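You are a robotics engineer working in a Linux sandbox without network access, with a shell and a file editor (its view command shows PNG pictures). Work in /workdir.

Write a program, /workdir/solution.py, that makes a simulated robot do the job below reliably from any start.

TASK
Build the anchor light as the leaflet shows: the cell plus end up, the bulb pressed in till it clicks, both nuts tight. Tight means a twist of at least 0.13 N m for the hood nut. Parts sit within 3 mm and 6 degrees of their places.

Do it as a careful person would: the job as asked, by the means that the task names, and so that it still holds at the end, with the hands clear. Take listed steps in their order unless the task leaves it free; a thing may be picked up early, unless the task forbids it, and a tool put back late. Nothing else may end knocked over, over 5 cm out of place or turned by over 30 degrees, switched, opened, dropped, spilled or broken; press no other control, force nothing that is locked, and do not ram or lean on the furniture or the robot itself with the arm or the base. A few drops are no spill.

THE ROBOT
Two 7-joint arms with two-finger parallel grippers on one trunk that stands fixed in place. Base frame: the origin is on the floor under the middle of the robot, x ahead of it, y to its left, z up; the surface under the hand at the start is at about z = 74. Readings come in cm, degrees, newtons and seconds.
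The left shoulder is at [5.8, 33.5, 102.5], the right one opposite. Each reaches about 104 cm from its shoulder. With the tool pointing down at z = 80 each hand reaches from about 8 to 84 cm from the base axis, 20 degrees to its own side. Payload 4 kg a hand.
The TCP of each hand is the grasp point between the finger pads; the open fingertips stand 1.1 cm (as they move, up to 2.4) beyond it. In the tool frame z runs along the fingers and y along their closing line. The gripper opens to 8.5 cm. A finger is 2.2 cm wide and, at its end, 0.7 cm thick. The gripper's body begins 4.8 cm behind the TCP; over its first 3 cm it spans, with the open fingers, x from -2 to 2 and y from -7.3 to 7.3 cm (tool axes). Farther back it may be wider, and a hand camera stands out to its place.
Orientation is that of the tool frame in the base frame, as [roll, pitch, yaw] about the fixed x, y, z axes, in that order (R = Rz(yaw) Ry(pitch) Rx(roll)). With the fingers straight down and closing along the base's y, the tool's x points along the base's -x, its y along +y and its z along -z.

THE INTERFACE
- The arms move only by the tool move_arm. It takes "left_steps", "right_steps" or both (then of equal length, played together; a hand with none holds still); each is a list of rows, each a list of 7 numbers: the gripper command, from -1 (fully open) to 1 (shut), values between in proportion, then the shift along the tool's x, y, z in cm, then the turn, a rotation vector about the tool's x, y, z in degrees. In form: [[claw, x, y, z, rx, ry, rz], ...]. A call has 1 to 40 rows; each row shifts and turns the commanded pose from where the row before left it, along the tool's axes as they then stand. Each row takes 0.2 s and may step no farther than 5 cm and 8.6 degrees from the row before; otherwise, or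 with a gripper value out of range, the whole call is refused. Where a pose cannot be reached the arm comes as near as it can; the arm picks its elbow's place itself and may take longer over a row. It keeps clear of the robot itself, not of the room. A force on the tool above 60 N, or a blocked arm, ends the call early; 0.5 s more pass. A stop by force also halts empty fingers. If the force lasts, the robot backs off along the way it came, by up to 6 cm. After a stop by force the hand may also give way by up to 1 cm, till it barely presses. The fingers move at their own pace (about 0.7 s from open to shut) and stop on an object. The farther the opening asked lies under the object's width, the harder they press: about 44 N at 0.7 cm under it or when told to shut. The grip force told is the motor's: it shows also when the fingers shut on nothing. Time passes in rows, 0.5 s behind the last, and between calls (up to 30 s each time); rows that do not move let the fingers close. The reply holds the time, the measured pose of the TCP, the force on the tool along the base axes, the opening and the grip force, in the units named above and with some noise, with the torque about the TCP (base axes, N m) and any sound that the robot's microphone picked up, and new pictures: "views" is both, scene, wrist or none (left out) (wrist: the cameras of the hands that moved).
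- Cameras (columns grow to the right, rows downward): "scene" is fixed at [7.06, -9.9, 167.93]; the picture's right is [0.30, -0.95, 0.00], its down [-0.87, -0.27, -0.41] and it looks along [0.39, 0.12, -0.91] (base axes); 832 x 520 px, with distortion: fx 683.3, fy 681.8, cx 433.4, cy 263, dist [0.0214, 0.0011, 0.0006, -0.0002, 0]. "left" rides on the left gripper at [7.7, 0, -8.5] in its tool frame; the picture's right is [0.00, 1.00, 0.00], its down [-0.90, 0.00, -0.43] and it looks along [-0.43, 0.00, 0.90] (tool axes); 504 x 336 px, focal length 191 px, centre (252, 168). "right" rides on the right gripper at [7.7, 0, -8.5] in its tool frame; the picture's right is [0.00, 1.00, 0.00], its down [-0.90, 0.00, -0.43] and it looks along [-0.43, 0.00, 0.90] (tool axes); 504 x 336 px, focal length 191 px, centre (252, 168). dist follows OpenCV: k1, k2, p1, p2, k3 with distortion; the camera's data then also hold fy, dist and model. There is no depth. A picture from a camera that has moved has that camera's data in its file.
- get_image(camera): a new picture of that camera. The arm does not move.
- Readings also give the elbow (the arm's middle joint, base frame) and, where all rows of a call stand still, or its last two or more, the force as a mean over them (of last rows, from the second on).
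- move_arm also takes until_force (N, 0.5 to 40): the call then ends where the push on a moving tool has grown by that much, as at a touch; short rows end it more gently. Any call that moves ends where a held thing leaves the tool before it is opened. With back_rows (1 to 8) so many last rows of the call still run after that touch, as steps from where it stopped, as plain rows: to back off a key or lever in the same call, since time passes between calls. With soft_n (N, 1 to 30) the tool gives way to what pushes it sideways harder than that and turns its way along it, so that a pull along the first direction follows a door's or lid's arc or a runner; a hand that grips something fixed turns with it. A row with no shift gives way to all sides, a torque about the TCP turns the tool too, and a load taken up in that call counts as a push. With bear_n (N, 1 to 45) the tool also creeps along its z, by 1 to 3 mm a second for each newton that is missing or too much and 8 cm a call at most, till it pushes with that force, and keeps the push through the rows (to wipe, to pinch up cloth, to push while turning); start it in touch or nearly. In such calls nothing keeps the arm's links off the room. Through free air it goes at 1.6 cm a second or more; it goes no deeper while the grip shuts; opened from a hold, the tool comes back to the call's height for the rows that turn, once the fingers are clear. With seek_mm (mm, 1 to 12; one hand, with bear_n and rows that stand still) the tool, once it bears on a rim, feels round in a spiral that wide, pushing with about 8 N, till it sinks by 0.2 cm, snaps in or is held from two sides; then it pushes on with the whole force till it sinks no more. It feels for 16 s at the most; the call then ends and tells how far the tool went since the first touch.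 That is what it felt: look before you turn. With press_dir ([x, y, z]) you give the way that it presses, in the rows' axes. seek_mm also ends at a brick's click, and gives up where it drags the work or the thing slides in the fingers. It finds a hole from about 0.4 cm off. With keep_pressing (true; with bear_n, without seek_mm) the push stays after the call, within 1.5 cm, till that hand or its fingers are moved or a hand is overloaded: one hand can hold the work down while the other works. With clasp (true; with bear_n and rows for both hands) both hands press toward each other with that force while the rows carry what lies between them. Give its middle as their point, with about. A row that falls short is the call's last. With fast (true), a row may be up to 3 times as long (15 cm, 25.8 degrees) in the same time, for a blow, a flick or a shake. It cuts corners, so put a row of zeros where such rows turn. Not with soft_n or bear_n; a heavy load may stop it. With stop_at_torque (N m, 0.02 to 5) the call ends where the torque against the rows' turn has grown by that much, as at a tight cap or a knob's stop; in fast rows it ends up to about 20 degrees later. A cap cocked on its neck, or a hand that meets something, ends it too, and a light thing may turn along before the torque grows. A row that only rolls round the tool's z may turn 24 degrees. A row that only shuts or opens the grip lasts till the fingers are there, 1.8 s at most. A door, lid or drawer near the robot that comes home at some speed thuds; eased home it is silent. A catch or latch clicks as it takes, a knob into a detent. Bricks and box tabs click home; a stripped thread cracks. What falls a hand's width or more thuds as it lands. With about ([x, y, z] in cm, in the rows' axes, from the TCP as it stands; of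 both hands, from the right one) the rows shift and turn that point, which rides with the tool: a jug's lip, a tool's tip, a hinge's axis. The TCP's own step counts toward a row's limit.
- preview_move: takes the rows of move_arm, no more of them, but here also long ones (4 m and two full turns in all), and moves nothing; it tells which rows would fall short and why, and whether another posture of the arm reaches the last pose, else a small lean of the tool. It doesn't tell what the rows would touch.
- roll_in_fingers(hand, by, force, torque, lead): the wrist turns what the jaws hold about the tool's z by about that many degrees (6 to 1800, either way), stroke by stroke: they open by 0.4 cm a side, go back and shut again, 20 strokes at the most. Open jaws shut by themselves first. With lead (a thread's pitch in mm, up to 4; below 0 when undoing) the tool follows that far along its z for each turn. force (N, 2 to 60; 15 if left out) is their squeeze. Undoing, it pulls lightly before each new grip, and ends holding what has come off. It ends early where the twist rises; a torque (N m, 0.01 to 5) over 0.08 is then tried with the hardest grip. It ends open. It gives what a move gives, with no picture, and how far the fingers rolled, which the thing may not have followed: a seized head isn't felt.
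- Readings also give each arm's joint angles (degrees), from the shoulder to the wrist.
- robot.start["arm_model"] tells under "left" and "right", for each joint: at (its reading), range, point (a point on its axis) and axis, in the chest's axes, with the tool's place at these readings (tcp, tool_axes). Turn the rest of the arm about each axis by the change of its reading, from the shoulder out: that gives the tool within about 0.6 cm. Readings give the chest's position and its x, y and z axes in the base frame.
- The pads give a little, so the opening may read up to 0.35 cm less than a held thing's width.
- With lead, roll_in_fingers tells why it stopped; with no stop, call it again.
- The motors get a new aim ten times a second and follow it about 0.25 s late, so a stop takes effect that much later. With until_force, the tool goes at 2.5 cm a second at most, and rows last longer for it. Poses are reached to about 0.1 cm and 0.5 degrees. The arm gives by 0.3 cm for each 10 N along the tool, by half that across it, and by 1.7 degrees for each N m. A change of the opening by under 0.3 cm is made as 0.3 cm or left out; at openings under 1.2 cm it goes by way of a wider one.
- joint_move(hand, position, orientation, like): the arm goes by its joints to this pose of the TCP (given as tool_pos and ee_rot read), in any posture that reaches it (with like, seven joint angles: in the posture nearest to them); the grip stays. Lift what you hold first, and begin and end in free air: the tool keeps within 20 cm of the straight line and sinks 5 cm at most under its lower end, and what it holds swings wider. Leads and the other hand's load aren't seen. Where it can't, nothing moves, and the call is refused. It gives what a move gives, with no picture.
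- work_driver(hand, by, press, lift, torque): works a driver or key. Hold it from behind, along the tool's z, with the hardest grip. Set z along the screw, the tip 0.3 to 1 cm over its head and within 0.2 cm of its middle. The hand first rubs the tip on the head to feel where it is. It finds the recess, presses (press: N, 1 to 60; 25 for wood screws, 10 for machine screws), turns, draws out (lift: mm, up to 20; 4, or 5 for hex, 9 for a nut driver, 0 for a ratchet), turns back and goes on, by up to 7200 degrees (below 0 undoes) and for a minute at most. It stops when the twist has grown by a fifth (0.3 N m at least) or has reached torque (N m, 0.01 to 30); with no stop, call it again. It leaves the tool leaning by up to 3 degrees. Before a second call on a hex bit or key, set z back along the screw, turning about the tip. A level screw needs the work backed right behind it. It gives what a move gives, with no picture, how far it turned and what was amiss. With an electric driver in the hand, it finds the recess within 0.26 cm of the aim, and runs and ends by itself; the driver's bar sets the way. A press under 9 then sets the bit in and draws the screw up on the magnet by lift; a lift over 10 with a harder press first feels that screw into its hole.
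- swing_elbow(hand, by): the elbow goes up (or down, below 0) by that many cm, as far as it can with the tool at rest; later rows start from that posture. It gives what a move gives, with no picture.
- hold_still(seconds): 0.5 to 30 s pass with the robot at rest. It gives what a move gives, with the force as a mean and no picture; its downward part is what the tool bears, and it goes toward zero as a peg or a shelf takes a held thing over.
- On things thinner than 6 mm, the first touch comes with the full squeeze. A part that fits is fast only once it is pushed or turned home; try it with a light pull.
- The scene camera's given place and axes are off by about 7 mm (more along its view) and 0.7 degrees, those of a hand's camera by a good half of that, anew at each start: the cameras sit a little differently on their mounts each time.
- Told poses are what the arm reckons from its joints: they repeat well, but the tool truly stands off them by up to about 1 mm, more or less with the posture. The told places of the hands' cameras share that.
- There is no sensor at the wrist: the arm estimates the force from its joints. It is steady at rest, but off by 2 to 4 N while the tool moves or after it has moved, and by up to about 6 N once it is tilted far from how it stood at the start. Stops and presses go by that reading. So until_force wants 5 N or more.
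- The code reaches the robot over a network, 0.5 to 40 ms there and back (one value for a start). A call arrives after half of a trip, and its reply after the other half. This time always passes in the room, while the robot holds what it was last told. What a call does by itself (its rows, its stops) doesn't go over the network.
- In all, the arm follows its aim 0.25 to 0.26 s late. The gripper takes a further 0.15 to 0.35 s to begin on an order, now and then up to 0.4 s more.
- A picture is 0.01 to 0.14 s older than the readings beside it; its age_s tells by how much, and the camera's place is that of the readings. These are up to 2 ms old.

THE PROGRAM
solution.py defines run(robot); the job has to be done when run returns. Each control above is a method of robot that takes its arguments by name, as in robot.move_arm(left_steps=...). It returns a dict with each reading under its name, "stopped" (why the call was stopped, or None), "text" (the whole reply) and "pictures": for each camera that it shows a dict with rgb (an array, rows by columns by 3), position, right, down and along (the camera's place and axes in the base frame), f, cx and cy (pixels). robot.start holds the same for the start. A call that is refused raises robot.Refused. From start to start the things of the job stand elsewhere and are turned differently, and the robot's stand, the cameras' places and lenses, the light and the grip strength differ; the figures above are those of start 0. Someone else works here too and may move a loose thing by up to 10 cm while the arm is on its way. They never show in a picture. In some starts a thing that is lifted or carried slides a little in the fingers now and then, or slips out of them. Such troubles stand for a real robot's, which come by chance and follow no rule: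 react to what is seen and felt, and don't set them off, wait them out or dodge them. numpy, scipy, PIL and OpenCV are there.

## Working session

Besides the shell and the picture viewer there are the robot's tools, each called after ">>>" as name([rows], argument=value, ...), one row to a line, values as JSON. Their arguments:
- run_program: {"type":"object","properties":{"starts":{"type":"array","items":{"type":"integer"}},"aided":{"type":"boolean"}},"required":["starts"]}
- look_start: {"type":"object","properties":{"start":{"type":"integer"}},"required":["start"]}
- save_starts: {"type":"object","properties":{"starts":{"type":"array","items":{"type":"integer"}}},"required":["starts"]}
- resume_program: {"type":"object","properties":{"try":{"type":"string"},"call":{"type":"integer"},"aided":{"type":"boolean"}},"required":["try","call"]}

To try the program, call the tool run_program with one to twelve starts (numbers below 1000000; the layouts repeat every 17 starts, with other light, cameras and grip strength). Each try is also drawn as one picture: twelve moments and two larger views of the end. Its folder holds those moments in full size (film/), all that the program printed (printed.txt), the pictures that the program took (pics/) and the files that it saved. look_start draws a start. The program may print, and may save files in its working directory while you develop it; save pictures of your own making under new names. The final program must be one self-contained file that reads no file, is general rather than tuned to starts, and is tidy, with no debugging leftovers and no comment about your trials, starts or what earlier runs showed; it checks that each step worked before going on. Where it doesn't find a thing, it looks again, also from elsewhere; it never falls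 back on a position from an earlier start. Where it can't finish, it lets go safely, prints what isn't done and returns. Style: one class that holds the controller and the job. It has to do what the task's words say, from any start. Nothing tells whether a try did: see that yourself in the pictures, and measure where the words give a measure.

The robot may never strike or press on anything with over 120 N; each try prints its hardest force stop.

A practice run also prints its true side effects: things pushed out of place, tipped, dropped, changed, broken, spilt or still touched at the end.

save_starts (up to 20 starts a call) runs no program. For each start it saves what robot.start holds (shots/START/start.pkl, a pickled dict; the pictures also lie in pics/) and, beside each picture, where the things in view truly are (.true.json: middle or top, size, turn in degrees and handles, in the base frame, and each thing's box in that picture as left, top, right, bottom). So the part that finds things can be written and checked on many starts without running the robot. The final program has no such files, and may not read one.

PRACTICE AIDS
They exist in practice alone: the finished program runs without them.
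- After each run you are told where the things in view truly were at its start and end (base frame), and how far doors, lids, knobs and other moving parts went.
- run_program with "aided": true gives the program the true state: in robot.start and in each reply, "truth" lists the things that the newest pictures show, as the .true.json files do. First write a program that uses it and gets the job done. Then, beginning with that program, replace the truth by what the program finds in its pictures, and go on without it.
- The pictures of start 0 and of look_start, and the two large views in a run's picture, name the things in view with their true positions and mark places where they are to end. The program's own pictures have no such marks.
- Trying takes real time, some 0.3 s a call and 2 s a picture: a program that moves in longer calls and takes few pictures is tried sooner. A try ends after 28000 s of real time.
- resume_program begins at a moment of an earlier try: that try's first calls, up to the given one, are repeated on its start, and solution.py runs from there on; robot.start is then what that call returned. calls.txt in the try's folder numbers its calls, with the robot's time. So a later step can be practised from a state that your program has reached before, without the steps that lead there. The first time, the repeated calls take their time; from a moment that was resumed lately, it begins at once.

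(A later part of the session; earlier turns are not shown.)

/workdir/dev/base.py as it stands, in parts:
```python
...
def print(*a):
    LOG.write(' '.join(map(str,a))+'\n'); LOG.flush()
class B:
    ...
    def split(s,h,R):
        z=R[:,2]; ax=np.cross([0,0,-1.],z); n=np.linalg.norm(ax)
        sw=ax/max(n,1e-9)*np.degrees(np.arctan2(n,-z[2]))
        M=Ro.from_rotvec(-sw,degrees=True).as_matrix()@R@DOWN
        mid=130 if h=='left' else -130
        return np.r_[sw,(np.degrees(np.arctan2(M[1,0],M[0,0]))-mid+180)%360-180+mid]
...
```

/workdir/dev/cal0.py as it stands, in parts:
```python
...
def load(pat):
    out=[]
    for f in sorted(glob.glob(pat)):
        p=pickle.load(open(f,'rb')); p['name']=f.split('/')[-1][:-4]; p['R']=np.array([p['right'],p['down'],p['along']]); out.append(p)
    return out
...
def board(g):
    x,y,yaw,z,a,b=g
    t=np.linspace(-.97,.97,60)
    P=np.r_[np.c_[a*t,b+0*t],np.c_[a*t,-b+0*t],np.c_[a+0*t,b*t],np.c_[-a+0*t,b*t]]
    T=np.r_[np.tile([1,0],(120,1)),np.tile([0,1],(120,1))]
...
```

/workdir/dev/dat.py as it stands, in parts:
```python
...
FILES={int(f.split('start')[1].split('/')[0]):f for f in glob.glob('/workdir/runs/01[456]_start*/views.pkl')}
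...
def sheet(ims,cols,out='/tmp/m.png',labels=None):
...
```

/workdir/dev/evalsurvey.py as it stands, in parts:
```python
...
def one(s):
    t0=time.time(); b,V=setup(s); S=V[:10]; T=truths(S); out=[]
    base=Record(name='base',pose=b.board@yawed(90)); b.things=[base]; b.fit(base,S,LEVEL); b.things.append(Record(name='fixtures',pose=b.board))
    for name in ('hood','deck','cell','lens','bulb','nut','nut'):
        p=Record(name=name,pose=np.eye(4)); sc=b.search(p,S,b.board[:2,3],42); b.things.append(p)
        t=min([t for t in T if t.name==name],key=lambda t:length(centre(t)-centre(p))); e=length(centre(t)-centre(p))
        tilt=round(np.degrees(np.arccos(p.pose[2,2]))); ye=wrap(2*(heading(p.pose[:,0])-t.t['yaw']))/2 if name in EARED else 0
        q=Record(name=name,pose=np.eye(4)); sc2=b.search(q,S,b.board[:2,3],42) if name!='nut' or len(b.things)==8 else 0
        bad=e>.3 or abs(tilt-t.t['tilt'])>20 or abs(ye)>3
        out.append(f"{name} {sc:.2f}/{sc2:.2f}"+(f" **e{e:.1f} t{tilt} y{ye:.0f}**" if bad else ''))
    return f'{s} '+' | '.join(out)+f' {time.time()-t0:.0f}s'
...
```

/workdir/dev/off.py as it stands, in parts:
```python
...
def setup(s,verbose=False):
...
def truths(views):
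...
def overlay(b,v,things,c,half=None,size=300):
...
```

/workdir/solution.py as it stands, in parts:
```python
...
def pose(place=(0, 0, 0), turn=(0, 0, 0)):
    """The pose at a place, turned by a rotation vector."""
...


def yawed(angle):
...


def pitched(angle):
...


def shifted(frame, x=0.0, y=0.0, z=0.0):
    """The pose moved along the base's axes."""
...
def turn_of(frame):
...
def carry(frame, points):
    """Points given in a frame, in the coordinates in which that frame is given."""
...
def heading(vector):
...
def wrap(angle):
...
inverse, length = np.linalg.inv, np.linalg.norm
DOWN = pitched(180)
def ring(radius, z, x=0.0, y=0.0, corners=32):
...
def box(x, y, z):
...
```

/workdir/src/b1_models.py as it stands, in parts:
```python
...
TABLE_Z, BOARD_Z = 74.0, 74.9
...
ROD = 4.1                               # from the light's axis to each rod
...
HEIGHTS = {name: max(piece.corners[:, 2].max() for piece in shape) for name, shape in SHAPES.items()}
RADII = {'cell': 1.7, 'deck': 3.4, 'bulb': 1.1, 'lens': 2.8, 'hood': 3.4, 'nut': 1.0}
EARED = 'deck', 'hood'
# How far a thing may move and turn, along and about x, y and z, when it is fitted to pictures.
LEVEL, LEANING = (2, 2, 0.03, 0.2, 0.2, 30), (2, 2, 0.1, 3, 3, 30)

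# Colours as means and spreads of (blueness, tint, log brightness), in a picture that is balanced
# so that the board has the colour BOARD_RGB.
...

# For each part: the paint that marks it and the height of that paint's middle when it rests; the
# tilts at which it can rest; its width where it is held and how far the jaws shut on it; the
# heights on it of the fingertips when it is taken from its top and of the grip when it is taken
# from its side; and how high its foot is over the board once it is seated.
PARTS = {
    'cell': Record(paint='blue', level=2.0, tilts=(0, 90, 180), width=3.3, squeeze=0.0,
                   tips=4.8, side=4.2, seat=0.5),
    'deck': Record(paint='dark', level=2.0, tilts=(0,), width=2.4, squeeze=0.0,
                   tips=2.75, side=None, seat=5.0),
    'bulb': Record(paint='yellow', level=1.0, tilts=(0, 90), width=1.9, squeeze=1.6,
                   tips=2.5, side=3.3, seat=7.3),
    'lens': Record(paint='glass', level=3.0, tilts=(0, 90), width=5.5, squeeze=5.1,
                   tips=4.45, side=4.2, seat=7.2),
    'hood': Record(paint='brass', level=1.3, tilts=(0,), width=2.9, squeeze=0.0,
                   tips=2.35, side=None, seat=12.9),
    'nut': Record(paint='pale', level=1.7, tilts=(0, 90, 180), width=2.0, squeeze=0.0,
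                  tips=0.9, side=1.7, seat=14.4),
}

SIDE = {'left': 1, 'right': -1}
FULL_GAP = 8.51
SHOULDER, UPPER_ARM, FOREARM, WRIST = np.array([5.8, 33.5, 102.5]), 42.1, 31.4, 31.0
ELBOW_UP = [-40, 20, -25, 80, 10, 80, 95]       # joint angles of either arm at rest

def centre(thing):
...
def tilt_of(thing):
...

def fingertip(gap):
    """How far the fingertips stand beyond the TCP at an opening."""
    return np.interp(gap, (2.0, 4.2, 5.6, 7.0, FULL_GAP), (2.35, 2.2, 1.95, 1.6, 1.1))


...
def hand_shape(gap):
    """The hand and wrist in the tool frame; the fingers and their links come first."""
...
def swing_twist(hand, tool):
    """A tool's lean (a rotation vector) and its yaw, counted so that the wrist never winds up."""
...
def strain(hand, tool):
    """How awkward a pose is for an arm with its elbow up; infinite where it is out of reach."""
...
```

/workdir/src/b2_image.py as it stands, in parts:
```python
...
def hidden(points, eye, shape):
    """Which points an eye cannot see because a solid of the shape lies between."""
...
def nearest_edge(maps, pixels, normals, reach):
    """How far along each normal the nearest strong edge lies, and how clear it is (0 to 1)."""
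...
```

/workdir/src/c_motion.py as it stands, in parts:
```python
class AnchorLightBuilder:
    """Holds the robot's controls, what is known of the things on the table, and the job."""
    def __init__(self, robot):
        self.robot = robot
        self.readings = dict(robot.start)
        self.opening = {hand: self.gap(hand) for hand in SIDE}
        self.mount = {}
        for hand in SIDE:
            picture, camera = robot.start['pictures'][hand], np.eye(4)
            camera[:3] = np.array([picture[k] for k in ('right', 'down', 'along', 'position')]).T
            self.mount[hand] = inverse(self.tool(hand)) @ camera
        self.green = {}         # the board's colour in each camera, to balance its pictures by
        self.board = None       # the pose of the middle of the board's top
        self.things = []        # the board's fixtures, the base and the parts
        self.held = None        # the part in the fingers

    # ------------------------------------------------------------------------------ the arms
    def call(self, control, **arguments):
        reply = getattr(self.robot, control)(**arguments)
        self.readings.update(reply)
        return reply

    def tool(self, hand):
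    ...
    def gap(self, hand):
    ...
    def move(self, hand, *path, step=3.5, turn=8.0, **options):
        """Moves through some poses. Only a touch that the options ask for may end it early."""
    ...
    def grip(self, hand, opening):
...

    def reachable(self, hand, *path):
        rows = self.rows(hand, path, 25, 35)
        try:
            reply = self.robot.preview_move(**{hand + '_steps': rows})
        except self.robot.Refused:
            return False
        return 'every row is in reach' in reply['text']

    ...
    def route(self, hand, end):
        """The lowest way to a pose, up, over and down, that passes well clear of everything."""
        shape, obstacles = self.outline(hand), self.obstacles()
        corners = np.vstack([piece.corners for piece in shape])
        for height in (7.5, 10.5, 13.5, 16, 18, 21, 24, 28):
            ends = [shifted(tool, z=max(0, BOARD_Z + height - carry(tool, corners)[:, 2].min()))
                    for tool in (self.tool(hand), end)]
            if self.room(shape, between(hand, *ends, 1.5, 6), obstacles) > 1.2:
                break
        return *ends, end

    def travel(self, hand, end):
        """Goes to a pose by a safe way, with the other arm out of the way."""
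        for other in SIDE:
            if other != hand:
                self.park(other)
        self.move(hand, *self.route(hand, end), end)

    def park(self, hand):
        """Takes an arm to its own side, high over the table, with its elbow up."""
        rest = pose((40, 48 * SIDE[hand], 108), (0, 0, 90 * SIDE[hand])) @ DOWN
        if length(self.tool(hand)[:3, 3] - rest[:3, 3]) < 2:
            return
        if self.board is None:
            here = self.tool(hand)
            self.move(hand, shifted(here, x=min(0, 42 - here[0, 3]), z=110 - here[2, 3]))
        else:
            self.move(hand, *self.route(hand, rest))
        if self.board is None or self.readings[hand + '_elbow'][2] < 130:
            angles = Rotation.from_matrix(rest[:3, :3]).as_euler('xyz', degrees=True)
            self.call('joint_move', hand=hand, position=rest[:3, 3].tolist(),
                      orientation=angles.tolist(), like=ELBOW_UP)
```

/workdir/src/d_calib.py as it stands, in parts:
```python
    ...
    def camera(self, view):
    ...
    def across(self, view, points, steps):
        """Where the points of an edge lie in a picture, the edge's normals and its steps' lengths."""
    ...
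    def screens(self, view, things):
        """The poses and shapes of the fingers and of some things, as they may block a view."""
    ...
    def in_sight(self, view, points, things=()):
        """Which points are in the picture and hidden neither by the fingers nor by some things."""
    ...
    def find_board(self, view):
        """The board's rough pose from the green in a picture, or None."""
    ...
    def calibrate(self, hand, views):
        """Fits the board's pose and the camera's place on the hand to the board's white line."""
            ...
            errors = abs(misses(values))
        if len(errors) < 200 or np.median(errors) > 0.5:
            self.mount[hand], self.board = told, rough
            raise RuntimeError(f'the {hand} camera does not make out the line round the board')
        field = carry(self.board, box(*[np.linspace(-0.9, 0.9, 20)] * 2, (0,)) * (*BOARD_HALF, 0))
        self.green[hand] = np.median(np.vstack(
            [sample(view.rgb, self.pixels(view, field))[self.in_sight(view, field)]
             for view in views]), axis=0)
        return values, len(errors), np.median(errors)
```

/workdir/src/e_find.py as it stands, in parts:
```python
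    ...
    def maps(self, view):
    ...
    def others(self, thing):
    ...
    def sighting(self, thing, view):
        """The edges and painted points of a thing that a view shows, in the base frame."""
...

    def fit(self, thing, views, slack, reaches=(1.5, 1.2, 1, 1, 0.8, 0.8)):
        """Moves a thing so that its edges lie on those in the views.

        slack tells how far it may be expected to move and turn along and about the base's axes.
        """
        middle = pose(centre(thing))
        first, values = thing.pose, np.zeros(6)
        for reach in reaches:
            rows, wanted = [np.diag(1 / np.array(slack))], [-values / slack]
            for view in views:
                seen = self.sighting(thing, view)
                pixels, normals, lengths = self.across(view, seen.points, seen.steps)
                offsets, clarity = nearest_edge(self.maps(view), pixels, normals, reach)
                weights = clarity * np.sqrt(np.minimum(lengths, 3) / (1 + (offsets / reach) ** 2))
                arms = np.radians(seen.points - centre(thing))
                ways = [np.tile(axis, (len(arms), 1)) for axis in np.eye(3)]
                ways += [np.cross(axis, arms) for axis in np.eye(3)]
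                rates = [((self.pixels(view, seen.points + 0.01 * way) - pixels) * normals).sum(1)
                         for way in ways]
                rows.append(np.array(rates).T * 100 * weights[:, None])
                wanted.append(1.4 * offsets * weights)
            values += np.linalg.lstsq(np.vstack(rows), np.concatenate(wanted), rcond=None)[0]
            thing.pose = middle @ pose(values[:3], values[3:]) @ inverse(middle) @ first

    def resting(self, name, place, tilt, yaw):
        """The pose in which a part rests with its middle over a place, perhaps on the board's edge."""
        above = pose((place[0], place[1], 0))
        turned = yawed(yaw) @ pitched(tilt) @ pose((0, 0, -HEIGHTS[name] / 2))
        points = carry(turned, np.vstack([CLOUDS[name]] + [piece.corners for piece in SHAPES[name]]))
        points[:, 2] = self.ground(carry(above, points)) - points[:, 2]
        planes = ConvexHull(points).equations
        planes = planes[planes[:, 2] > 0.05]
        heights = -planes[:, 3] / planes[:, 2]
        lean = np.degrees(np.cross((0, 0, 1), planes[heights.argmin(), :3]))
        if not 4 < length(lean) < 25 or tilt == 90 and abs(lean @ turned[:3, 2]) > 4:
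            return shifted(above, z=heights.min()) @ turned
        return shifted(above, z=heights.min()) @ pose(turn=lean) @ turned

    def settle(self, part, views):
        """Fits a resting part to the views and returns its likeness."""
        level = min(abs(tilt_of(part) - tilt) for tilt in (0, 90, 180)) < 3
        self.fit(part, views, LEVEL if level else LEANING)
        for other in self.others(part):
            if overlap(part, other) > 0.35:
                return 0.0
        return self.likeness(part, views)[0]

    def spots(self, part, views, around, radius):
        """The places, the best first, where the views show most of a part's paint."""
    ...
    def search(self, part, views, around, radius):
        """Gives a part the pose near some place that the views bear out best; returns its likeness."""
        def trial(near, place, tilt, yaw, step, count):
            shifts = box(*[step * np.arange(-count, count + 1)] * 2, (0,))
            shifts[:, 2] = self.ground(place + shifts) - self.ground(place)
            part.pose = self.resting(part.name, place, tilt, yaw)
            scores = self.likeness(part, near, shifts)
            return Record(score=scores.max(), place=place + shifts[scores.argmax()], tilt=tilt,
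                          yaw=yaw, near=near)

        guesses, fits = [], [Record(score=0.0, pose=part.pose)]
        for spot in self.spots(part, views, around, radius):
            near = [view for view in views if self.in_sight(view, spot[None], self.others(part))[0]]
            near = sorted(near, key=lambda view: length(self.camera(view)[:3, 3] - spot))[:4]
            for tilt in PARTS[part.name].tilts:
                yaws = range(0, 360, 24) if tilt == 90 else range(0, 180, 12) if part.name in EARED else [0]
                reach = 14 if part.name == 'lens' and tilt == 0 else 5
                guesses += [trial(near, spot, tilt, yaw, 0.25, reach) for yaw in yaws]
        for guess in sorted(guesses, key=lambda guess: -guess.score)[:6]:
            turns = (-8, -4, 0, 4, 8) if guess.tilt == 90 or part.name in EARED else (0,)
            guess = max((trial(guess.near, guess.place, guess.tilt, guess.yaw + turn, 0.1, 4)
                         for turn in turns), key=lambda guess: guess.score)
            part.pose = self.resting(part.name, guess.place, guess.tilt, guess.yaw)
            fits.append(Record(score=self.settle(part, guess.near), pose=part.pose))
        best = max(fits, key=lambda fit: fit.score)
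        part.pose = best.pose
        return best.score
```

```bash
cd /workdir; python3 - <<'E'
p='src/b1_models.py'; s=open(p).read()
old=s[s.index("# For each part: the paint"):s.index("SIDE = {'left'")]
new='''# For each part: the paint that marks it and the height of that paint's middle when it rests; the
# tilts at which it can rest; its width where it is held and how far the jaws shut on it; the
# heights on it of the fingertips when it is taken from its top and of the grip when it is taken
# from its side; how high its foot is over the board once it is seated, and how much higher it is
# where it first meets the light.
PARTS = {
    'cell': Record(paint='blue', level=2.0, tilts=(0, 90, 180), width=3.3, squeeze=0.0,
                   tips=4.8, side=4.2, seat=0.5, entry=4.5),
    'deck': Record(paint='dark', level=2.0, tilts=(0,), width=2.4, squeeze=0.0,
                   tips=2.75, side=None, seat=5.0, entry=8.1),
    'bulb': Record(paint='yellow', level=1.0, tilts=(0, 90), width=1.9, squeeze=1.6,
                   tips=2.5, side=3.3, seat=7.3, entry=1.7),
    'lens': Record(paint='glass', level=3.0, tilts=(0, 90), width=5.5, squeeze=5.1,
                   tips=4.45, side=4.2, seat=7.2, entry=4.7),
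    'hood': Record(paint='brass', level=1.3, tilts=(0,), width=2.9, squeeze=0.0,
                   tips=2.35, side=None, seat=12.9, entry=1.5),
    'nut': Record(paint='pale', level=1.7, tilts=(0, 90, 180), width=2.0, squeeze=0.0,
                  tips=0.9, side=1.7, seat=14.4, entry=0.6),
}
ORDER = 'cell', 'deck', 'bulb', 'lens', 'hood', 'nut', 'nut'
LIKELY = 0.42           # the least likeness at which a thing counts as seen

'''
s=s.replace(old,new)
s=s.replace('''def fingertip(gap):''','''def stances(name, frame):
    """The poses that are all one to a part and whose y axis is level, to grip it along."""
    step = 180 if name in EARED or abs(frame[2, 2]) < 0.7 else 10
    return [frame @ yawed(spin) for spin in range(0, 360, step)]


def holds(name):
    """The ways to hold a part: the tool's pose in its frame, and whether it can be seated so."""
    facts = PARTS[name]

    def hold(height, spin=0, slant=0, aside=0.0, depth=0.0):
        tool = (pose((0, 0, height)) @ yawed(spin) @ pitched(slant) @ DOWN
                @ pose((-aside, 0, depth - fingertip(facts.width))))
        return Record(tool=tool, seats=slant == 0 or name == 'bulb')

    if name in EARED:
        return [hold(facts.tips, spin) for spin in range(0, 180, 10)]
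    result, radius = [hold(facts.tips)], min(facts.width / 2, 2.0)
    for sign in (1, -1):
        result += [hold(facts.side, 0, sign * slant, sign * 0.45, radius - 0.5)
                   for slant in (20, 35, 45, 55, 70)]
        result += [hold(facts.side, 0, sign * 90, 0, radius - 0.3)]
        result += [hold(HEIGHTS[name] / 2, 0, sign * slant, 0, radius - 0.9)
                   for slant in (125, 135, 145) if 180 in facts.tilts]
    return result


def fingertip(gap):''')
open(p,'w').write(s)

p='src/e_find.py'; s=open(p).read()
old=s[s.index("    def fit(self"):s.index("    def resting(")]
new='''    def fit(self, things, views, slack, axes=np.eye(4)):
        """Moves some things, as one, so that their edges lie on those in the views.

        slack tells how far they may be expected to move and turn along and about some axes.
        """
        frame, values = axes.copy(), np.zeros(6)
        frame[:3, 3] = centre(things[0])
        places = [inverse(frame) @ thing.pose for thing in things]
        for reach in (1.8, 1.4, 1.2, 1, 1, 0.8, 0.8):
            rows, wanted = [np.diag(1 / np.array(slack))], [-values / slack]
            for thing, view in product(things, views):
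                seen = self.sighting(thing, view)
                pixels, normals, lengths = self.across(view, seen.points, seen.steps)
                offsets, clarity = nearest_edge(self.maps(view), pixels, normals, reach)
                weights = clarity * np.sqrt(np.minimum(lengths, 3) / (1 + (offsets / reach) ** 2))
                arms = np.radians(seen.points - frame[:3, 3])
                ways = [*frame[:3, :3].T, *[np.cross(axis, arms) for axis in frame[:3, :3].T]]
                rates = [((self.pixels(view, seen.points + 0.01 * way) - pixels) * normals).sum(1)
                         for way in ways]
                rows.append(np.array(rates).T * 100 * weights[:, None])
                wanted.append(1.4 * offsets * weights)
            values += np.linalg.lstsq(np.vstack(rows), np.concatenate(wanted), rcond=None)[0]
            for thing, place in zip(things, places):
                thing.pose = frame @ pose(values[:3], values[3:]) @ place

'''
s=s.replace(old,new)
s=s.replace('''        self.fit(part, views, LEVEL if level else LEANING)
''','''        shifts = box(*[np.linspace(-0.4, 0.4, 9)] * 2, (0,))
        part.pose = shifted(part.pose, *shifts[self.likeness(part, views, shifts).argmax()])
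        self.fit([part], views, LEVEL if level else LEANING)
''')
s=s.replace('''        for spot in self.spots(part, views, around, radius):
''','''        for spot in [centre(part), *self.spots(part, views, around, radius)]:
''')
s=s.replace('''        for guess in sorted(guesses, key=lambda guess: -guess.score)[:6]:
''','''        guesses.sort(key=lambda guess: -guess.score)
        for guess in guesses[:5] + list({guess.tilt: guess for guess in guesses[::-1]}.values()):
''')
open(p,'w').write(s)

p='src/c_motion.py'; s=open(p).read()
s=s.replace('''        self.held = None        # the part in the fingers
''','''        self.light = []         # the base and the parts that are seated on it
        self.held = None        # the part in the fingers
        self.snapped = False    # whether the bulb's click has been heard
''')
s=s.replace('''        self.readings.update(reply)
''','''        self.readings.update(reply)
        self.snapped |= 'heard: snap' in reply['text']
''')
s=s.replace('''    def reachable(self, hand, *path):
        rows''','''    def lower(self, hand, end, step, force):
        """Goes down to a pose or to a touch; returns how far above the pose the tool ends."""
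        self.move(hand, end, step=step, until_force=force)
        return self.tool(hand)[2, 3] - end[2, 3]

    def lift(self, hand, height):
        self.move(hand, shifted(self.tool(hand), z=height), step=1.2)

    def reachable(self, hand, *path):
        self.make_way(hand)
        rows''')
old=s[s.index("    def travel(self"):s.index("    def park(")]
new='''    def travel(self, hand, end):
        """Goes to a pose by a safe way, with the other arm out of the way."""
        self.make_way(hand)
        up, over = self.route(hand, end)
        self.move(hand, up, over, over)
        if over[2, 3] > end[2, 3] and self.lower(hand, end, 0.5, 12) > 0.5:
            raise RuntimeError(f'the {hand} hand met something on its way down')

    def make_way(self, hand):
        self.park('right' if hand == 'left' else 'left')

'''
s=s.replace(old,new)
s=s.replace("        return *ends, end\n","        return ends\n")
s=s.replace('"""The lowest way to a pose, up, over and down, that passes well clear of everything."""','"""The lowest poses over the tool and over an end between which it is clear of everything."""')
s=s.replace("            self.move(hand, *self.route(hand, rest))","            self.move(hand, *self.route(hand, rest), rest)")
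open(p,'w').write(s)
p='src/d_calib.py'; s=open(p).read()
s=s.replace("        return values, len(errors), np.median(errors)\n","")
open(p,'w').write(s)
E
cat > src/f_locate.py <<'E'

    def survey(self, spread=1.0):
        """Pictures of the whole work area from both hands, whose cameras it calibrates as well."""
        views = []
        for hand, side in SIDE.items():
            self.opening[hand], own = FULL_GAP, []
            if self.board is None:
                self.seek_board(hand)
            for x, y, yaw in ((-6, 5, 10), (-3, 21, 25), (-3, 17, 100), (2, 14, 180), (-3, 8, 250)):
                tool = pose(carry(self.board, (x, y * side * spread, 23)), (0, 0, yaw * side)) @ DOWN
                if self.reachable(hand, tool):
                    self.travel(hand, tool)
                    own.append(self.look(hand))
            if hand not in self.green:
                self.calibrate(hand, own)
            views += own
        return views

    def seek_board(self, hand):
        self.make_way(hand)
        for x, y in ((42, 8), (36, -4), (48, 16), (50, 0)):
            tool = pose((x, y * SIDE[hand], 105), (0, 0, 20 * SIDE[hand])) @ DOWN
            self.move(hand, tool, tool)
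            self.board = self.find_board(self.look(hand))
            if self.board is not None:
                return
        raise RuntimeError('the board is not to be seen')

    def take_stock(self):
        """Finds the board, the base and the parts; returns the parts in the leaflet's order."""
        views = self.survey()
        self.light = [Record(name='base', pose=self.board @ yawed(90))]
        self.things = [Record(name='fixtures', pose=self.board), *self.light]
        if self.settle(self.light[0], views) < LIKELY:
            raise RuntimeError('the base is not in its nest')
        parts = [Record(name=name, pose=None) for name in ORDER]
        for part in sorted(parts, key=lambda part: -RADII[part.name]):
            self.discover(part, views)
        return parts

    def discover(self, part, views):
        """Looks for a part all over a survey; it stays unknown if no place is likely."""
        self.things, part.pose = self.others(part), self.board
        if self.search(part, views, self.board[:2, 3], 48) > LIKELY - 0.04:
            self.things.append(part)
        else:
            part.pose = None

    def inspect(self, part):
        """Takes close pictures of a part's last known place from two directions."""
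        place, obstacles, options, views = centre(part), self.obstacles(), [], []
        for hand, yaw, height in product(SIDE, range(0, 271, 30), (14, 19, 24)):
            tool = pose((*place[:2], BOARD_Z + height), (0, 0, yaw * SIDE[hand])) @ DOWN @ pose((-1.5, 0, 0))
            view = Record(hand=hand, tool=tool, gap=FULL_GAP)
            eye, blocked = self.camera(view)[:3, 3], 0.0
            for frame, shape in self.screens(view, self.others(part)):
                back = inverse(frame)
                blocked += hidden(carry(back, place + ring(1, 0, corners=8)), carry(back, eye), shape).mean()
            options.append((strain(hand, tool) + 4 * blocked + 0.15 * height, view))
        for cost, view in sorted(options, key=lambda option: option[0]):
            if (cost < np.inf and len(views) < 2
                    and all(seen.tool[:3, 0] @ view.tool[:3, 0] < 0.3 for seen in views)
                    and self.room(hand_shape(FULL_GAP), [view.tool], obstacles) > 1.5
                    and self.reachable(view.hand, view.tool)):
                self.opening[view.hand] = FULL_GAP
                self.travel(view.hand, view.tool)
                views.append(self.look(view.hand))
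        return views

    def locate(self, part):
        """Finds where a loose part is now, close by its last place or else anywhere."""
        for spread in (1.0, 1.5, 0.6, None):
            for _ in range(2 if part.pose is not None else 0):
                views, last = self.inspect(part), centre(part)
                likeness = self.search(part, views, last, 13)
                if likeness > LIKELY and length(centre(part) - last) < 3:
                    return self.keep_track(views, part)
            if spread:
                views = self.survey(spread)
                self.keep_track(views, part)
                self.discover(part, views)
        raise RuntimeError(f'the {part.name} is not to be found')

    def keep_track(self, views, known):
        """Follows the other loose parts, where the views show that they have been moved."""
        for part in self.others(known):
            if part.name in PARTS and not any(part is seated for seated in self.light):
                last, middle = part.pose, centre(part)
                near = [view for view in views if length(view.tool[:3, 3] - middle) < 27
                        and self.in_sight(view, middle[None], self.others(part))[0]]
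                if (near and self.likeness(part, near)[0] < 0.3
                        and self.search(part, views, middle, 13) < LIKELY + 0.05):
                    part.pose = last
E
cat > src/g_plan.py <<'E'

    # ------------------------------------------------------------------------------ planning

    def seats(self, part, hand):
        """The poses in which a part is seated. A nut's are those from which a hand can screw it."""
        seat = self.light[0].pose @ pose((0, 0, PARTS[part.name].seat))
        if part.name != 'nut':
            return stances(part.name, seat)
        seats = [seat @ pose((x, 0, 0), (0, 0, 90 * SIDE[hand] - 90 + STROKE / 2)) for x in (-ROD, ROD)]
        return [seat for seat in seats
                if all(length(thing.pose[:3, 3] - seat[:3, 3]) > 2 for thing in self.light)]

    def free_places(self, part, tilt):
        """Poses in which a part can rest at the emptiest places on the board."""
        obstacles = self.obstacles(part)[:, :2]

        def merit(place):
            place = carry(self.board, place)[:2]
            return min(length(obstacles - place, axis=1).min(), 7) - 0.02 * length(place - centre(part)[:2])

        places = sorted(box((-9, -4.5, 0, 4.5, 9), (-18, -15, -12, 12, 15, 18), (0,)), key=merit)[-5:]
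        yaws = (60, 90, 120) if tilt or part.name in EARED else (0,)
        return [stance for place, yaw in product(places, yaws) for stance in stances(
            part.name, self.resting(part.name, carry(self.board, place), tilt, yaw * np.sign(place[1])))]

    def ranked(self, hand, part, hold, choices, plays):
        """The best few of some poses of a part for a hand that holds it so, or comes down to do so.

        Each comes with a cost and with the opening, by one of the plays wider than the part, at
        which the fingers have room there.
        """
        width, obstacles = PARTS[part.name].width, self.obstacles(part)
        options = [Record(pose=choice, tool=choice @ hold) for choice in choices]
        options = [option for option in options if option.tool[2, 2] < -0.3]
        for option in options:
            option.cost = (strain(hand, option.tool) + strain(hand, shifted(option.tool, z=12))
                           + 4 * (1 + option.tool[2, 2]) ** 2)
        best = []
        for option in sorted(options, key=lambda option: option.cost):
            if option.cost >= (best[2].cost if len(best) > 2 else np.inf):
                break
            shut = self.room(hand_shape(width), [option.tool], obstacles)
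            column = [shifted(option.tool, z=z) for z in (0, 1, 2.5, 4.5, 7, 10, 14)]
            for play in plays if shut > 0.1 else ():
                room = min(shut, self.room(hand_shape(round(width + play, 1)), column, obstacles))
                if room > 0.1:
                    cost = option.cost + 3 * max(0, 1.3 - room) ** 2 + 1.5 * (plays[0] - play)
                    best.append(Record(pose=option.pose, tool=option.tool, cost=cost, opening=width + play))
            best.sort(key=lambda option: option.cost)
        return best[:3]

    def plan(self, part):
        """How to pick a part up and where to take it.

        That is its seat, if one hold will do for both. Otherwise it is first stood up at a free
        place or, failing that, laid down there so that it can be stood up next.
        """
        picks = [(hand, hold, self.ranked(hand, part, hold.tool, stances(part.name, part.pose), (2.2, 1.0)))
                 for hand, hold in product(SIDE, holds(part.name))]
        for tilt in (None, 0, 90):
            seats, plans = tilt is None, []
            places = [] if seats else self.free_places(part, tilt)
            for hand, hold, starts in picks:
                if starts and (hold.seats or not seats):
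                    choices = self.seats(part, hand) if seats else places
                    plans += [Record(hand=hand, hold=hold.tool, start=start, end=end, seats=seats)
                              for end in self.ranked(hand, part, hold.tool, choices, (1.2,))
                              for start in starts]
            for plan in sorted(plans, key=lambda plan: plan.start.cost + plan.end.cost)[:15]:
                path = [shifted(stop.tool, z=z) for stop in (plan.start, plan.end) for z in (14, 0, 14)]
                if self.reachable(plan.hand, *path):
                    return plan
        raise RuntimeError(f'no hand can get at the {part.name}')
E
cat > src/h_job.py <<'E'

    # ------------------------------------------------------------------------ handling parts

    def check_grip(self, hand, part):
        if abs(self.gap(hand) - PARTS[part.name].width) > 0.45:
            raise RuntimeError(f'the {part.name} is not in the fingers')

    def pick(self, part, plan):
        """Takes a last look at a part from just above it, grips it and lifts it."""
        hand, part.pose = plan.hand, plan.start.pose
        self.opening[hand], last = plan.start.opening, centre(part)
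        self.travel(hand, shifted(plan.start.tool, z=4))
        if self.settle(part, [self.look(hand)]) < LIKELY - 0.07 or length(centre(part) - last) > 0.45:
            raise RuntimeError(f'the {part.name} has been moved')
        tool = part.pose @ plan.hold
        self.move(hand, shifted(tool, z=3))
        if self.lower(hand, tool, 0.4, 8) > 0.3:
            raise RuntimeError(f'the fingers met something beside the {part.name}')
        part.in_hand = inverse(self.tool(hand)) @ part.pose
        part.in_hand[1, 3] = 0
        self.grip(hand, PARTS[part.name].squeeze)
        self.check_grip(hand, part)
        self.held, part.hand = part, hand
        self.lift(hand, 7)
        self.check_grip(hand, part)

    def aim(self, part, goal, height):
        """Carries the held part over a goal and sees there how it sits in the fingers."""
        hand = part.hand
        self.travel(hand, shifted(goal, z=height) @ inverse(part.in_hand))
        view = self.look(hand)
        self.check_grip(hand, part)
        part.pose = view.tool @ part.in_hand
        self.fit([part], [view], IN_HAND, view.tool)
        part.in_hand = inverse(view.tool) @ part.pose
        return view

    def release(self, part, opening):
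        self.held = None
        self.grip(part.hand, opening)
        self.lift(part.hand, 5)

    def put_down(self, part, end):
        """Sets the held part down on the board."""
        self.aim(part, end.pose, 3)
        tool = end.pose @ inverse(part.in_hand)
        self.move(part.hand, shifted(tool, z=2))
        self.lower(part.hand, shifted(tool, z=-0.4), 0.2, 6)
        part.pose = end.pose
        self.release(part, end.opening)

    def seat(self, part, end):
        """Lowers the held part into its place on the light."""
        hand, base, facts = part.hand, self.light[0], PARTS[part.name]
        place, hover = inverse(base.pose) @ end.pose, facts.entry + 1.5
        for _ in range(3):
            view = self.aim(part, base.pose @ place, hover)
            self.fit(self.light, [view], NESTED)
            tool = base.pose @ place @ inverse(part.in_hand)
            self.move(hand, *[shifted(tool, z=facts.entry + 0.8)] * 2)
            deep = shifted(tool, z=-0.8)
            if self.lower(hand, deep, 0.25, 7) > 0.8 + SEATED:
                self.bear(hand, 15, seek_mm=3)
                self.lower(hand, shifted(self.tool(hand), z=-facts.entry - 0.8), 0.25, 7)
            if abs(self.tool(hand)[2, 3] - tool[2, 3]) < SEATED:
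                part.pose = base.pose @ place
                return
            self.lift(hand, tool[2, 3] + hover - self.tool(hand)[2, 3])
        raise RuntimeError(f'the {part.name} does not go into its place')

    def bear(self, hand, force, **options):
        """Presses straight down, from where the tool is, with a force."""
        tool = self.tool(hand)
        return self.call('move_arm', **{hand + '_steps': self.rows(hand, [tool] * 6, 1, 1)}, bear_n=force,
                         press_dir=(-tool[2, :3]).tolist(), **options)

    def confirm(self, part):
        """Looks whether a part that was let go at its seat is there."""
        view, seat = self.look(part.hand), part.pose
        self.fit([part], [view], (0.1, 0.1, 1, 1, 1, 1))
        likeness, miss = self.likeness(part, [view])[0], length(part.pose[:3, 3] - seat[:3, 3])
        part.pose = seat
        if likeness < 0.3 or miss > 0.35:
            raise RuntimeError(f'the {part.name} is not seen in its place')

    def recover(self):
        """Sets down what is still held and takes the hands up and away from the work."""
        part = self.held
        if part is not None and abs(self.gap(part.hand) - PARTS[part.name].width) < 0.45:
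            places = self.free_places(part, 0) + self.free_places(part, 90)
            for end in self.ranked(part.hand, part, inverse(part.in_hand), places, (1.2,))[:1]:
                self.put_down(part, end)
        self.held = None
        for hand in SIDE:
            if self.tool(hand)[2, 3] < 100:
                self.grip(hand, min(self.gap(hand) + 1.0, FULL_GAP))
                self.lift(hand, 6)

    # ------------------------------------------------------------------------------- the job

    def install(self, part):
        """Gets a part to its seat, starting afresh whenever something goes wrong."""
        for _ in range(10):
            try:
                self.locate(part)
                plan = self.plan(part)
                self.pick(part, plan)
                if not plan.seats:
                    self.put_down(part, plan.end)
                    continue
                self.seat(part, plan.end)
                if part.name == 'nut':
                    self.held = None
                    self.screw(part)
                self.release(part, plan.end.opening)
                self.confirm(part)
                self.light.append(part)
                return
            except RuntimeError as trouble:
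                print(f'Trying again: {trouble}.')
                self.recover()
        raise RuntimeError(f'the {part.name} could not be put in place')

    def press(self, bulb):
        """Pushes the bulb down with the shut fingertips, harder and harder, till it clicks."""
        top = pose(carry(bulb.pose, (0, 0, HEIGHTS['bulb'] + fingertip(0))))
        hand = bulb.hand
        tool = top @ yawed(heading(self.light[0].pose[:, 0]) - 90 + 90 * SIDE[hand]) @ DOWN
        self.opening[hand] = 0.0
        self.travel(hand, shifted(tool, z=2))
        self.lower(hand, shifted(tool, z=-0.8), 0.2, 6)
        for force in (15, 22, 30, 38, 45, 45):
            if not self.snapped:
                self.bear(hand, force)
        self.lift(hand, 6)
        if not self.snapped:
            raise RuntimeError('the bulb has not clicked')

    def screw(self, nut):
        pass

    def build(self):
        for hand in sorted(SIDE, key=lambda hand: -SIDE[hand] * self.tool(hand)[1, 3]):
            self.park(hand)
        for part in self.take_stock():
            self.snapped = False
            self.install(part)
            if part.name == 'bulb':
                self.press(part)
        for hand in SIDE:
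            self.park(hand)


def run(robot):
    AnchorLightBuilder(robot).build()
E
python3 - <<'E'
p='/workdir/src/b1_models.py'; s=open(p).read()
s=s.replace("LEVEL, LEANING = (2, 2, 0.03, 0.2, 0.2, 30), (2, 2, 0.1, 3, 3, 30)\n","LEVEL, LEANING = (2, 2, 0.03, 0.2, 0.2, 30), (2, 2, 0.1, 3, 3, 30)\nNESTED, IN_HAND = (0.2, 0.2, 0.01, 0.05, 0.05, 1), (0.03, 0.01, 0.1, 0.1, 0.5, 0.5)\n")
s=s.replace("LIKELY = 0.42           # the least likeness at which a thing counts as seen\n","LIKELY = 0.42           # the least likeness at which a thing counts as seen\nSEATED = 0.35           # how near its full depth a part has to go to count as seated\nSTROKE = 100            # how far a nut is turned with one grip\n")
open(p,'w').write(s)
E
cat > dev/tail.py <<'E'


# ---- development logging
import pickle, time, traceback
np.set_printoptions(precision=2,suppress=True,linewidth=220)
LOG=open('log.txt','w'); VIEWS=[]; TRUTH={}; NC=[0]
def log(*a): LOG.write(' '.join(map(str,a))+'\n'); LOG.flush()
def tr(thing):
    c=[t for t in TRUTH.get('last',[]) if t['name'].split()[-1]==thing.name]
    if not c or thing.pose is None: return ''
    t=min(c,key=lambda t:length(centre(thing)-t['centre']))
    return f"err {centre(thing)-t['centre']} tilt {tilt_of(thing):.0f}/{t['tilt']}"+(f" yaw {wrap(2*(heading(thing.pose[:,0])-t['yaw']))/2:.1f}" if thing.name in('base','deck','hood') else '')
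class Dev(AnchorLightBuilder):
    def call(self,control,**a):
        r=super().call(control,**a); NC[0]+=1
        h=a.get('hand') or ('left' if 'left_steps' in a else 'right' if 'right_steps' in a else None)
        snd=[l for l in r['text'].splitlines() if 'heard' in l]
        if h and (r['stopped'] or snd or 'bear_n' in a or control!='move_arm'):
            log('    ',control,{k:v for k,v in a.items() if 'steps' not in k and k not in('position','orientation','like','press_dir')},h,self.tool(h)[:3,3],'F',r[h+'_force'],'Tz',r[h+'_torque'][2],'g',self.gap(h),'t',r['time'],'|',r['stopped'],snd)
        return r
    def look(self,hand):
        self.call('hold_still',seconds=0.5); r=self.robot.get_image(camera=hand); p=r['pictures'][hand]; TRUTH['last']=r.get('truth') or []
        v=Record(hand=hand,tool=self.tool(hand),gap=self.gap(hand),f=p['f'],centre=np.array([p['cx'],p['cy']])-.5,rgb=p['rgb'].astype(np.float32),maps=None)
        VIEWS.append(dict(hand=hand,tool=v.tool,gap=v.gap,png=cv2.imencode('.png',p['rgb'])[1],truth=TRUTH['last'],tag=traceback.extract_stack()[-2].name,time=self.readings['time'],
            things=[(t.name,t.pose.copy(),getattr(t,'in_hand',None) if t is self.held else None,any(t is s for s in self.light)) for t in self.things]))
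        return v
    def search(self,part,views,around,radius):
        t0=time.time(); s=super().search(part,views,around,radius); log(f'  search {part.name} r{radius} v{len(VIEWS)-1} {s:.2f}',centre(part),f'tilt {tilt_of(part):.0f}',tr(part),f'{time.time()-t0:.1f}s'); return s
    def settle(self,part,views):
        s=super().settle(part,views)
        if traceback.extract_stack()[-2].name!='search': log(f'  settle {part.name} v{len(VIEWS)-1} {s:.2f}',centre(part),tr(part))
        return s
    def fit(self,things,views,slack,axes=np.eye(4)):
        before=things[0].pose.copy(); c0=centre(things[0]); super().fit(things,views,slack,axes); who=traceback.extract_stack()[-2].name
        if who!='settle': log(f'  fit/{who} {things[0].name} v{len(VIEWS)-1} {self.likeness(things[0],views)[0]:.2f} moved',(centre(things[0])-c0)@axes[:3,:3],turn_of(things[0].pose@inverse(before))@axes[:3,:3],tr(things[0]))
    def plan(self,part):
        t0=time.time(); p=super().plan(part)
        d=lambda o:f'{o.tool[:3,3]} lean {np.degrees(np.arccos(min(1,-o.tool[2,2]))):.0f} yaw {swing_twist(p.hand,o.tool)[3]:.0f} cost {o.cost:.1f} open {o.opening:.1f}'
        log(f'PLAN {part.name} {p.hand} seats={p.seats}',d(p.start),'->',d(p.end),f'{time.time()-t0:.1f}s t={self.readings["time"]}'); return p
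    def reachable(self,hand,*path):
        r=super().reachable(hand,*path)
        if not r: log('    unreachable',hand,path[-1][:3,3],round(swing_twist(hand,path[-1])[3]))
        return r
    def check_grip(self,hand,part):
        log('    gap',self.gap(hand),self.readings[hand+'_gripper_force']); super().check_grip(hand,part)
    def lower(self,hand,end,step,force):
        r=super().lower(hand,end,step,force)
        if traceback.extract_stack()[-2].name!='travel': log(f'    lower {r:.2f}',self.tool(hand)[:2,3]-end[:2,3])
        return r
    def recover(self):
        log('TROUBLE',traceback.format_exc().splitlines()[-1],self.readings['time']); super().recover()
def run(robot):
    b=Dev(robot)
    try: b.build()
    finally:
        log('END',b.readings['time'],NC)
        pickle.dump(dict(views=VIEWS,mount=b.mount,green=b.green,board=b.board),open('views.pkl','wb'))
E
cat > dev/mk.sh <<'E'
#!/bin/sh
cd /workdir; if [ "$1" = final ]; then cat src/*.py > solution.py; else cat src/*.py dev/tail.py $1 > solution.py; fi; python3 -c "import ast;ast.parse(open('solution.py').read())"
E
chmod +x dev/mk.sh; dev/mk.sh
sed -i "s/b.fit(base,S,LEVEL)/b.fit([base],S,LEVEL)/" dev/evalsurvey.py
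sed -i "s/x,n,e=b.calibrate(h,vs); out+=.*/b.calibrate(h,vs)/" dev/off.py
cat > dev/evalplan.py <<'E'
exec(open('/workdir/dev/off.py').read())
from multiprocessing import Pool
cv2.setNumThreads(1)
AnchorLightBuilder.reachable=lambda self,hand,*p: True
def world(s):
    c=f'/tmp/world{s}.pkl'; b,V=setup(s); S=V[:10]
    if os.path.exists(c): parts=pickle.load(open(c,'rb'))
    b.light=[Record(name='base',pose=b.board@yawed(90))]; b.things=[Record(name='fixtures',pose=b.board),*b.light]
    if os.path.exists(c): b.things+=parts
    else:
        parts=[Record(name=n,pose=None) for n in ORDER]
        for p in sorted(parts,key=lambda p:-RADII[p.name]): b.discover(p,S)
        pickle.dump(parts,open(c,'wb'))
    return b,parts
def show(p):
    d=lambda o:f'{np.degrees(np.arccos(min(1,-o.tool[2,2]))):.0f}/{swing_twist(p.hand,o.tool)[3]:.0f}/{o.cost:.1f}'
    return f'{p.hand[0]} {d(p.start)}{"n" if p.start.opening-W<1.5 else ""}>{d(p.end)}'
def play(b,parts):
    global W
    out=[]
    for p in parts:
        W=PARTS[p.name].width; o=[]
        for k in range(4):
            try: pl=b.plan(p)
            except RuntimeError: o.append('**NOPLAN**'); p.pose=b.seats(p,'left')[0]; break
            o.append(show(pl)); p.pose=pl.end.pose
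            if pl.seats: break
        b.light.append(p); out.append(p.name+' '+' + '.join(o))
    return out
def one(s):
    b,parts=world(s); t0=time.time()
    return f'{s} '+' | '.join(play(b,parts))+f' {time.time()-t0:.0f}s'
if __name__=='__main__':
    with Pool(2) as P:
        for r in P.imap(one,[int(a) for a in sys.argv[1:]] or sorted(FILES)): print(r,flush=True)
E
export OMP_NUM_THREADS=1 OPENBLAS_NUM_THREADS=1; python3 dev/evalplan.py
```

```text
17 cell r 0/-118/0.3>0/-130/3.1 | deck l 0/179/0.8>0/90/0.8 | bulb l 45/229/2.8>45/90/5.0 | lens r 0/-141/0.2>0/-130/0.3 | hood r 0/-124/0.9>0/-130/0.5 | nut l 0/89/1.1>0/140/5.0 | nut r 0/-133/1.9>0/-40/5.5 11s
18 cell r 0/-119/0.0>0/-130/3.7 | deck l 0/183/0.1>0/70/1.0 | bulb l 20/133/8.8n>20/90/1.0 + l 35/90/2.7>55/20/5.1 | lens r 1/-129/0.4>0/-130/1.0 | hood r 0/-111/0.5>0/-180/1.5 | nut l 0/134/1.3>0/140/5.1 | nut r 0/-40/4.8>0/-40/6.2 10s
19 cell r 45/-0/3.5>45/-90/1.7 + l 0/130/0.6>0/130/4.1 | deck r 0/-125/1.2>0/-120/0.1 | bulb l 45/261/6.0>45/90/4.9 | lens r 0/-149/0.2>0/-130/0.2 | hood r 0/-158/0.6>0/-120/0.3 | nut r 0/-164/0.1>0/-40/5.4 | nut r 0/-128/4.2>0/-40/5.5 10s
20 cell r 0/-120/0.4>0/-120/3.1 | deck l 0/80/0.2>0/120/0.2 | bulb r 35/-59/4.1>55/-10/6.3 | lens r 0/-131/0.6>0/-130/0.3 | hood r 0/-146/0.1>0/-80/0.5 | nut l 0/121/2.7>0/140/4.4 | nut r 0/-18/3.8>0/-40/5.2 10s
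21 cell l 0/113/0.1>0/130/3.3 | deck l 0/163/0.1>0/90/0.5 | bulb l 45/101/4.5>45/10/5.0 | lens l 0/131/1.0>0/130/0.5 | hood r 0/-114/0.1>0/-130/0.8 | nut r 0/-135/0.1>0/-40/5.6 | nut r 0/-140/0.1>0/-40/6.1 10s
22 cell l 0/120/0.7>0/130/3.1 | deck r 13/-111/1.2>0/-120/0.8 | bulb l 35/110/4.5>55/10/6.7 | lens l 0/120/0.1>0/130/0.3 | hood r 0/-117/0.2>0/-130/1.3 | nut l 0/169/0.3>0/140/4.4 | nut r 20/-207/2.4>20/-30/0.9 + r 0/-130/0.1>0/-40/5.8 12smultiprocessing.pool.RemoteTraceback: 
"""
Traceback (most recent call last):
  File "/workdir/dev/evalplan.py", line 32, in one
    return f'{s} '+' | '.join(play(b,parts))+f' {time.time()-t0:.0f}s'
                              ~~~~^^^^^^^^^
  File "/workdir/dev/evalplan.py", line 24, in play
    try: pl=b.plan(p)
            ~~~~~~^^^
  File "<string>", line 932, in plan
  File "<string>", line 229, in stances
TypeError: 'NoneType' object is not subscriptable
"""

The above exception was the direct cause of the following exception:

Traceback (most recent call last):
  File "/workdir/dev/evalplan.py", line 35, in <module>
    for r in P.imap(one,[int(a) for a in sys.argv[1:]] or sorted(FILES)): print(r,flush=True)
             ~~~~~~^^^^^^^^^^^^^^^^^^^^^^^^^^^^^^^^^^^^^^^^^^^^^^^^^^^^^
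TypeError: 'NoneType' object is not subscriptable
```

```bash
cd /workdir; cat > dev/evalsurvey.py <<'E'
exec(open('/workdir/dev/off.py').read())
from multiprocessing import Pool
cv2.setNumThreads(1)
def one(s):
    t0=time.time(); b,V=setup(s); S=V[:10]; T=truths(S); out=[]
    base=Record(name='base',pose=b.board@yawed(90)); b.things=[base,Record(name='fixtures',pose=b.board)]; out.append('base %.2f'%b.settle(base,S))
    for name in sorted(ORDER,key=lambda n:-RADII[n]):
        p=Record(name=name,pose=b.board); sc=b.search(p,S,b.board[:2,3],48); b.things.append(p)
        t=min([t for t in T if t.name==name],key=lambda t:length(centre(t)-centre(p))); e=length(centre(t)-centre(p))
        tilt=round(np.degrees(np.arccos(p.pose[2,2]))); ye=wrap(2*(heading(p.pose[:,0])-t.t['yaw']))/2 if name in EARED else 0
        bad=e>.3 or abs(tilt-t.t['tilt'])>20 or abs(ye)>3
        out.append(f"{name} {sc:.2f}"+(f" **e{e:.1f} t{tilt} y{ye:.0f}**" if bad else ''))
    return f'{s} '+' | '.join(out)+f' {time.time()-t0:.0f}s'
if __name__=='__main__':
    with Pool(2) as P:
        for r in P.imap(one,[int(a) for a in sys.argv[1:]] or sorted(FILES)): print(r,flush=True)
E
export OMP_NUM_THREADS=1 OPENBLAS_NUM_THREADS=1; python3 dev/evalsurvey.py
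```

```text
17 base 0.66 | deck 0.81 | hood 0.68 | lens 0.68 | cell 0.66 | bulb 0.58 | nut 0.78 | nut 0.60 15s
18 base 0.65 | deck 0.85 | hood 0.65 | lens 0.74 | cell 0.70 | bulb 0.59 | nut 0.73 | nut 0.58 15s
19 base 0.64 | deck 0.76 | hood 0.62 | lens 0.71 | cell 0.60 | bulb 0.49 | nut 0.71 | nut 0.68 15s
20 base 0.63 | deck 0.81 | hood 0.66 | lens 0.70 | cell 0.71 | bulb 0.63 | nut 0.59 | nut 0.55 15s
21 base 0.61 | deck 0.84 | hood 0.71 | lens 0.68 | cell 0.68 | bulb 0.48 | nut 0.78 | nut 0.75 14s
22 base 0.62 | deck 0.66 | hood 0.71 | lens 0.74 | cell 0.66 | bulb 0.49 | nut 0.72 | nut 0.68 15s
23 base 0.63 | deck 0.72 | hood 0.66 | lens 0.75 | cell 0.74 | bulb 0.35 **e25.4 t90 y0** | nut 0.72 | nut 0.67 14s
24 base 0.61 | deck 0.79 | hood 0.72 | lens 0.75 | cell 0.63 | bulb 0.59 | nut 0.78 | nut 0.60 13s
25 base 0.62 | deck 0.83 | hood 0.71 | lens 0.78 | cell 0.67 | bulb 0.61 | nut 0.62 | nut 0.61 13s
26 base 0.63 | deck 0.76 | hood 0.67 | lens 0.73 | cell 0.71 | bulb 0.52 | nut 0.62 | nut 0.60 13s
27 base 0.65 | deck 0.75 | hood 0.64 | lens 0.69 | cell 0.77 | bulb 0.61 | nut 0.56 | nut 0.53 13s
28 base 0.61 | deck 0.82 | hood 0.71 | lens 0.76 | cell 0.57 | bulb 0.64 | nut 0.80 | nut 0.66 13s
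29 base 0.62 | deck 0.83 | hood 0.72 | lens 0.70 | cell 0.77 | bulb 0.62 | nut 0.63 | nut 0.63 15s
30 base 0.62 | deck 0.84 | hood 0.72 | lens 0.75 | cell 0.67 | bulb 0.59 | nut 0.57 | nut 0.54 13s
31 base 0.66 | deck 0.81 | hood 0.70 | lens 0.77 | cell 0.78 | bulb 0.59 | nut 0.72 | nut 0.47 **e0.5 t0 y0** 15s
32 base 0.64 | deck 0.72 | hood 0.68 | lens 0.80 | cell 0.70 | bulb 0.62 | nut 0.79 | nut 0.55 16s
33 base 0.62 | deck 0.81 | hood 0.68 | lens 0.76 | cell 0.67 | bulb 0.65 | nut 0.73 | nut 0.59 15s
```

```bash
cd /workdir; cat > /tmp/t1.py <<'E'
exec(open('/workdir/dev/off.py').read())
b,V=setup(23); S=V[:10]; T=truths(S)
t=[t for t in T if t.name=='bulb'][0]; print(t.t, b.board[:3,3])
b.things=[x for x in T if x.name in('hood','deck','cell','base','lens')]+[Record(name='fixtures',pose=b.board)]
p=Record(name='bulb',pose=b.board)
for r in (42,48): print(b.spots(p,S,b.board[:2,3],r))
print(b.search(p,S,b.board[:2,3],42),centre(p))
ims=[];L=[]
for v in S+[v for v in V if v.tag.startswith('bulb')]:
    if b.in_sight(v,centre(t)[None])[0]:
        ims.append(overlay(b,v,[p],centre(t),5,240)); L.append('%.2f'%b.likeness(p,[v])[0])
        m=Record(**vars(v)); m.rgb=np.dstack([b.maps(v).paints['yellow']*255]*3); ims.append(overlay(b,m,[],centre(t),5,240)); L.append('')
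sheet(ims,6,labels=L)
E
python3 /tmp/t1.py
```

```text
{'name': 'yellow bulb', 'centre': [39.8, 15.2, 75.8], 'size': [1.9, 1.9, 4.7], 'yaw': -109.0, 'tilt': 90, 'foot_top_z': [74.9, 76.8]} [51.6  -4.95 74.9 ]
[[33.2  31.05 75.  ]
 [34.   17.05 75.  ]
 [66.4  19.85 75.  ]
 [33.6  21.05 75.  ]
 [40.4  16.25 75.9 ]]
[[33.2  31.05 75.  ]
 [66.   41.45 75.  ]
 [32.8  41.05 75.  ]
 [34.   17.05 75.  ]
 [66.4  19.85 75.  ]]
0.4586015621412112 [39.72 15.13 75.87]
```

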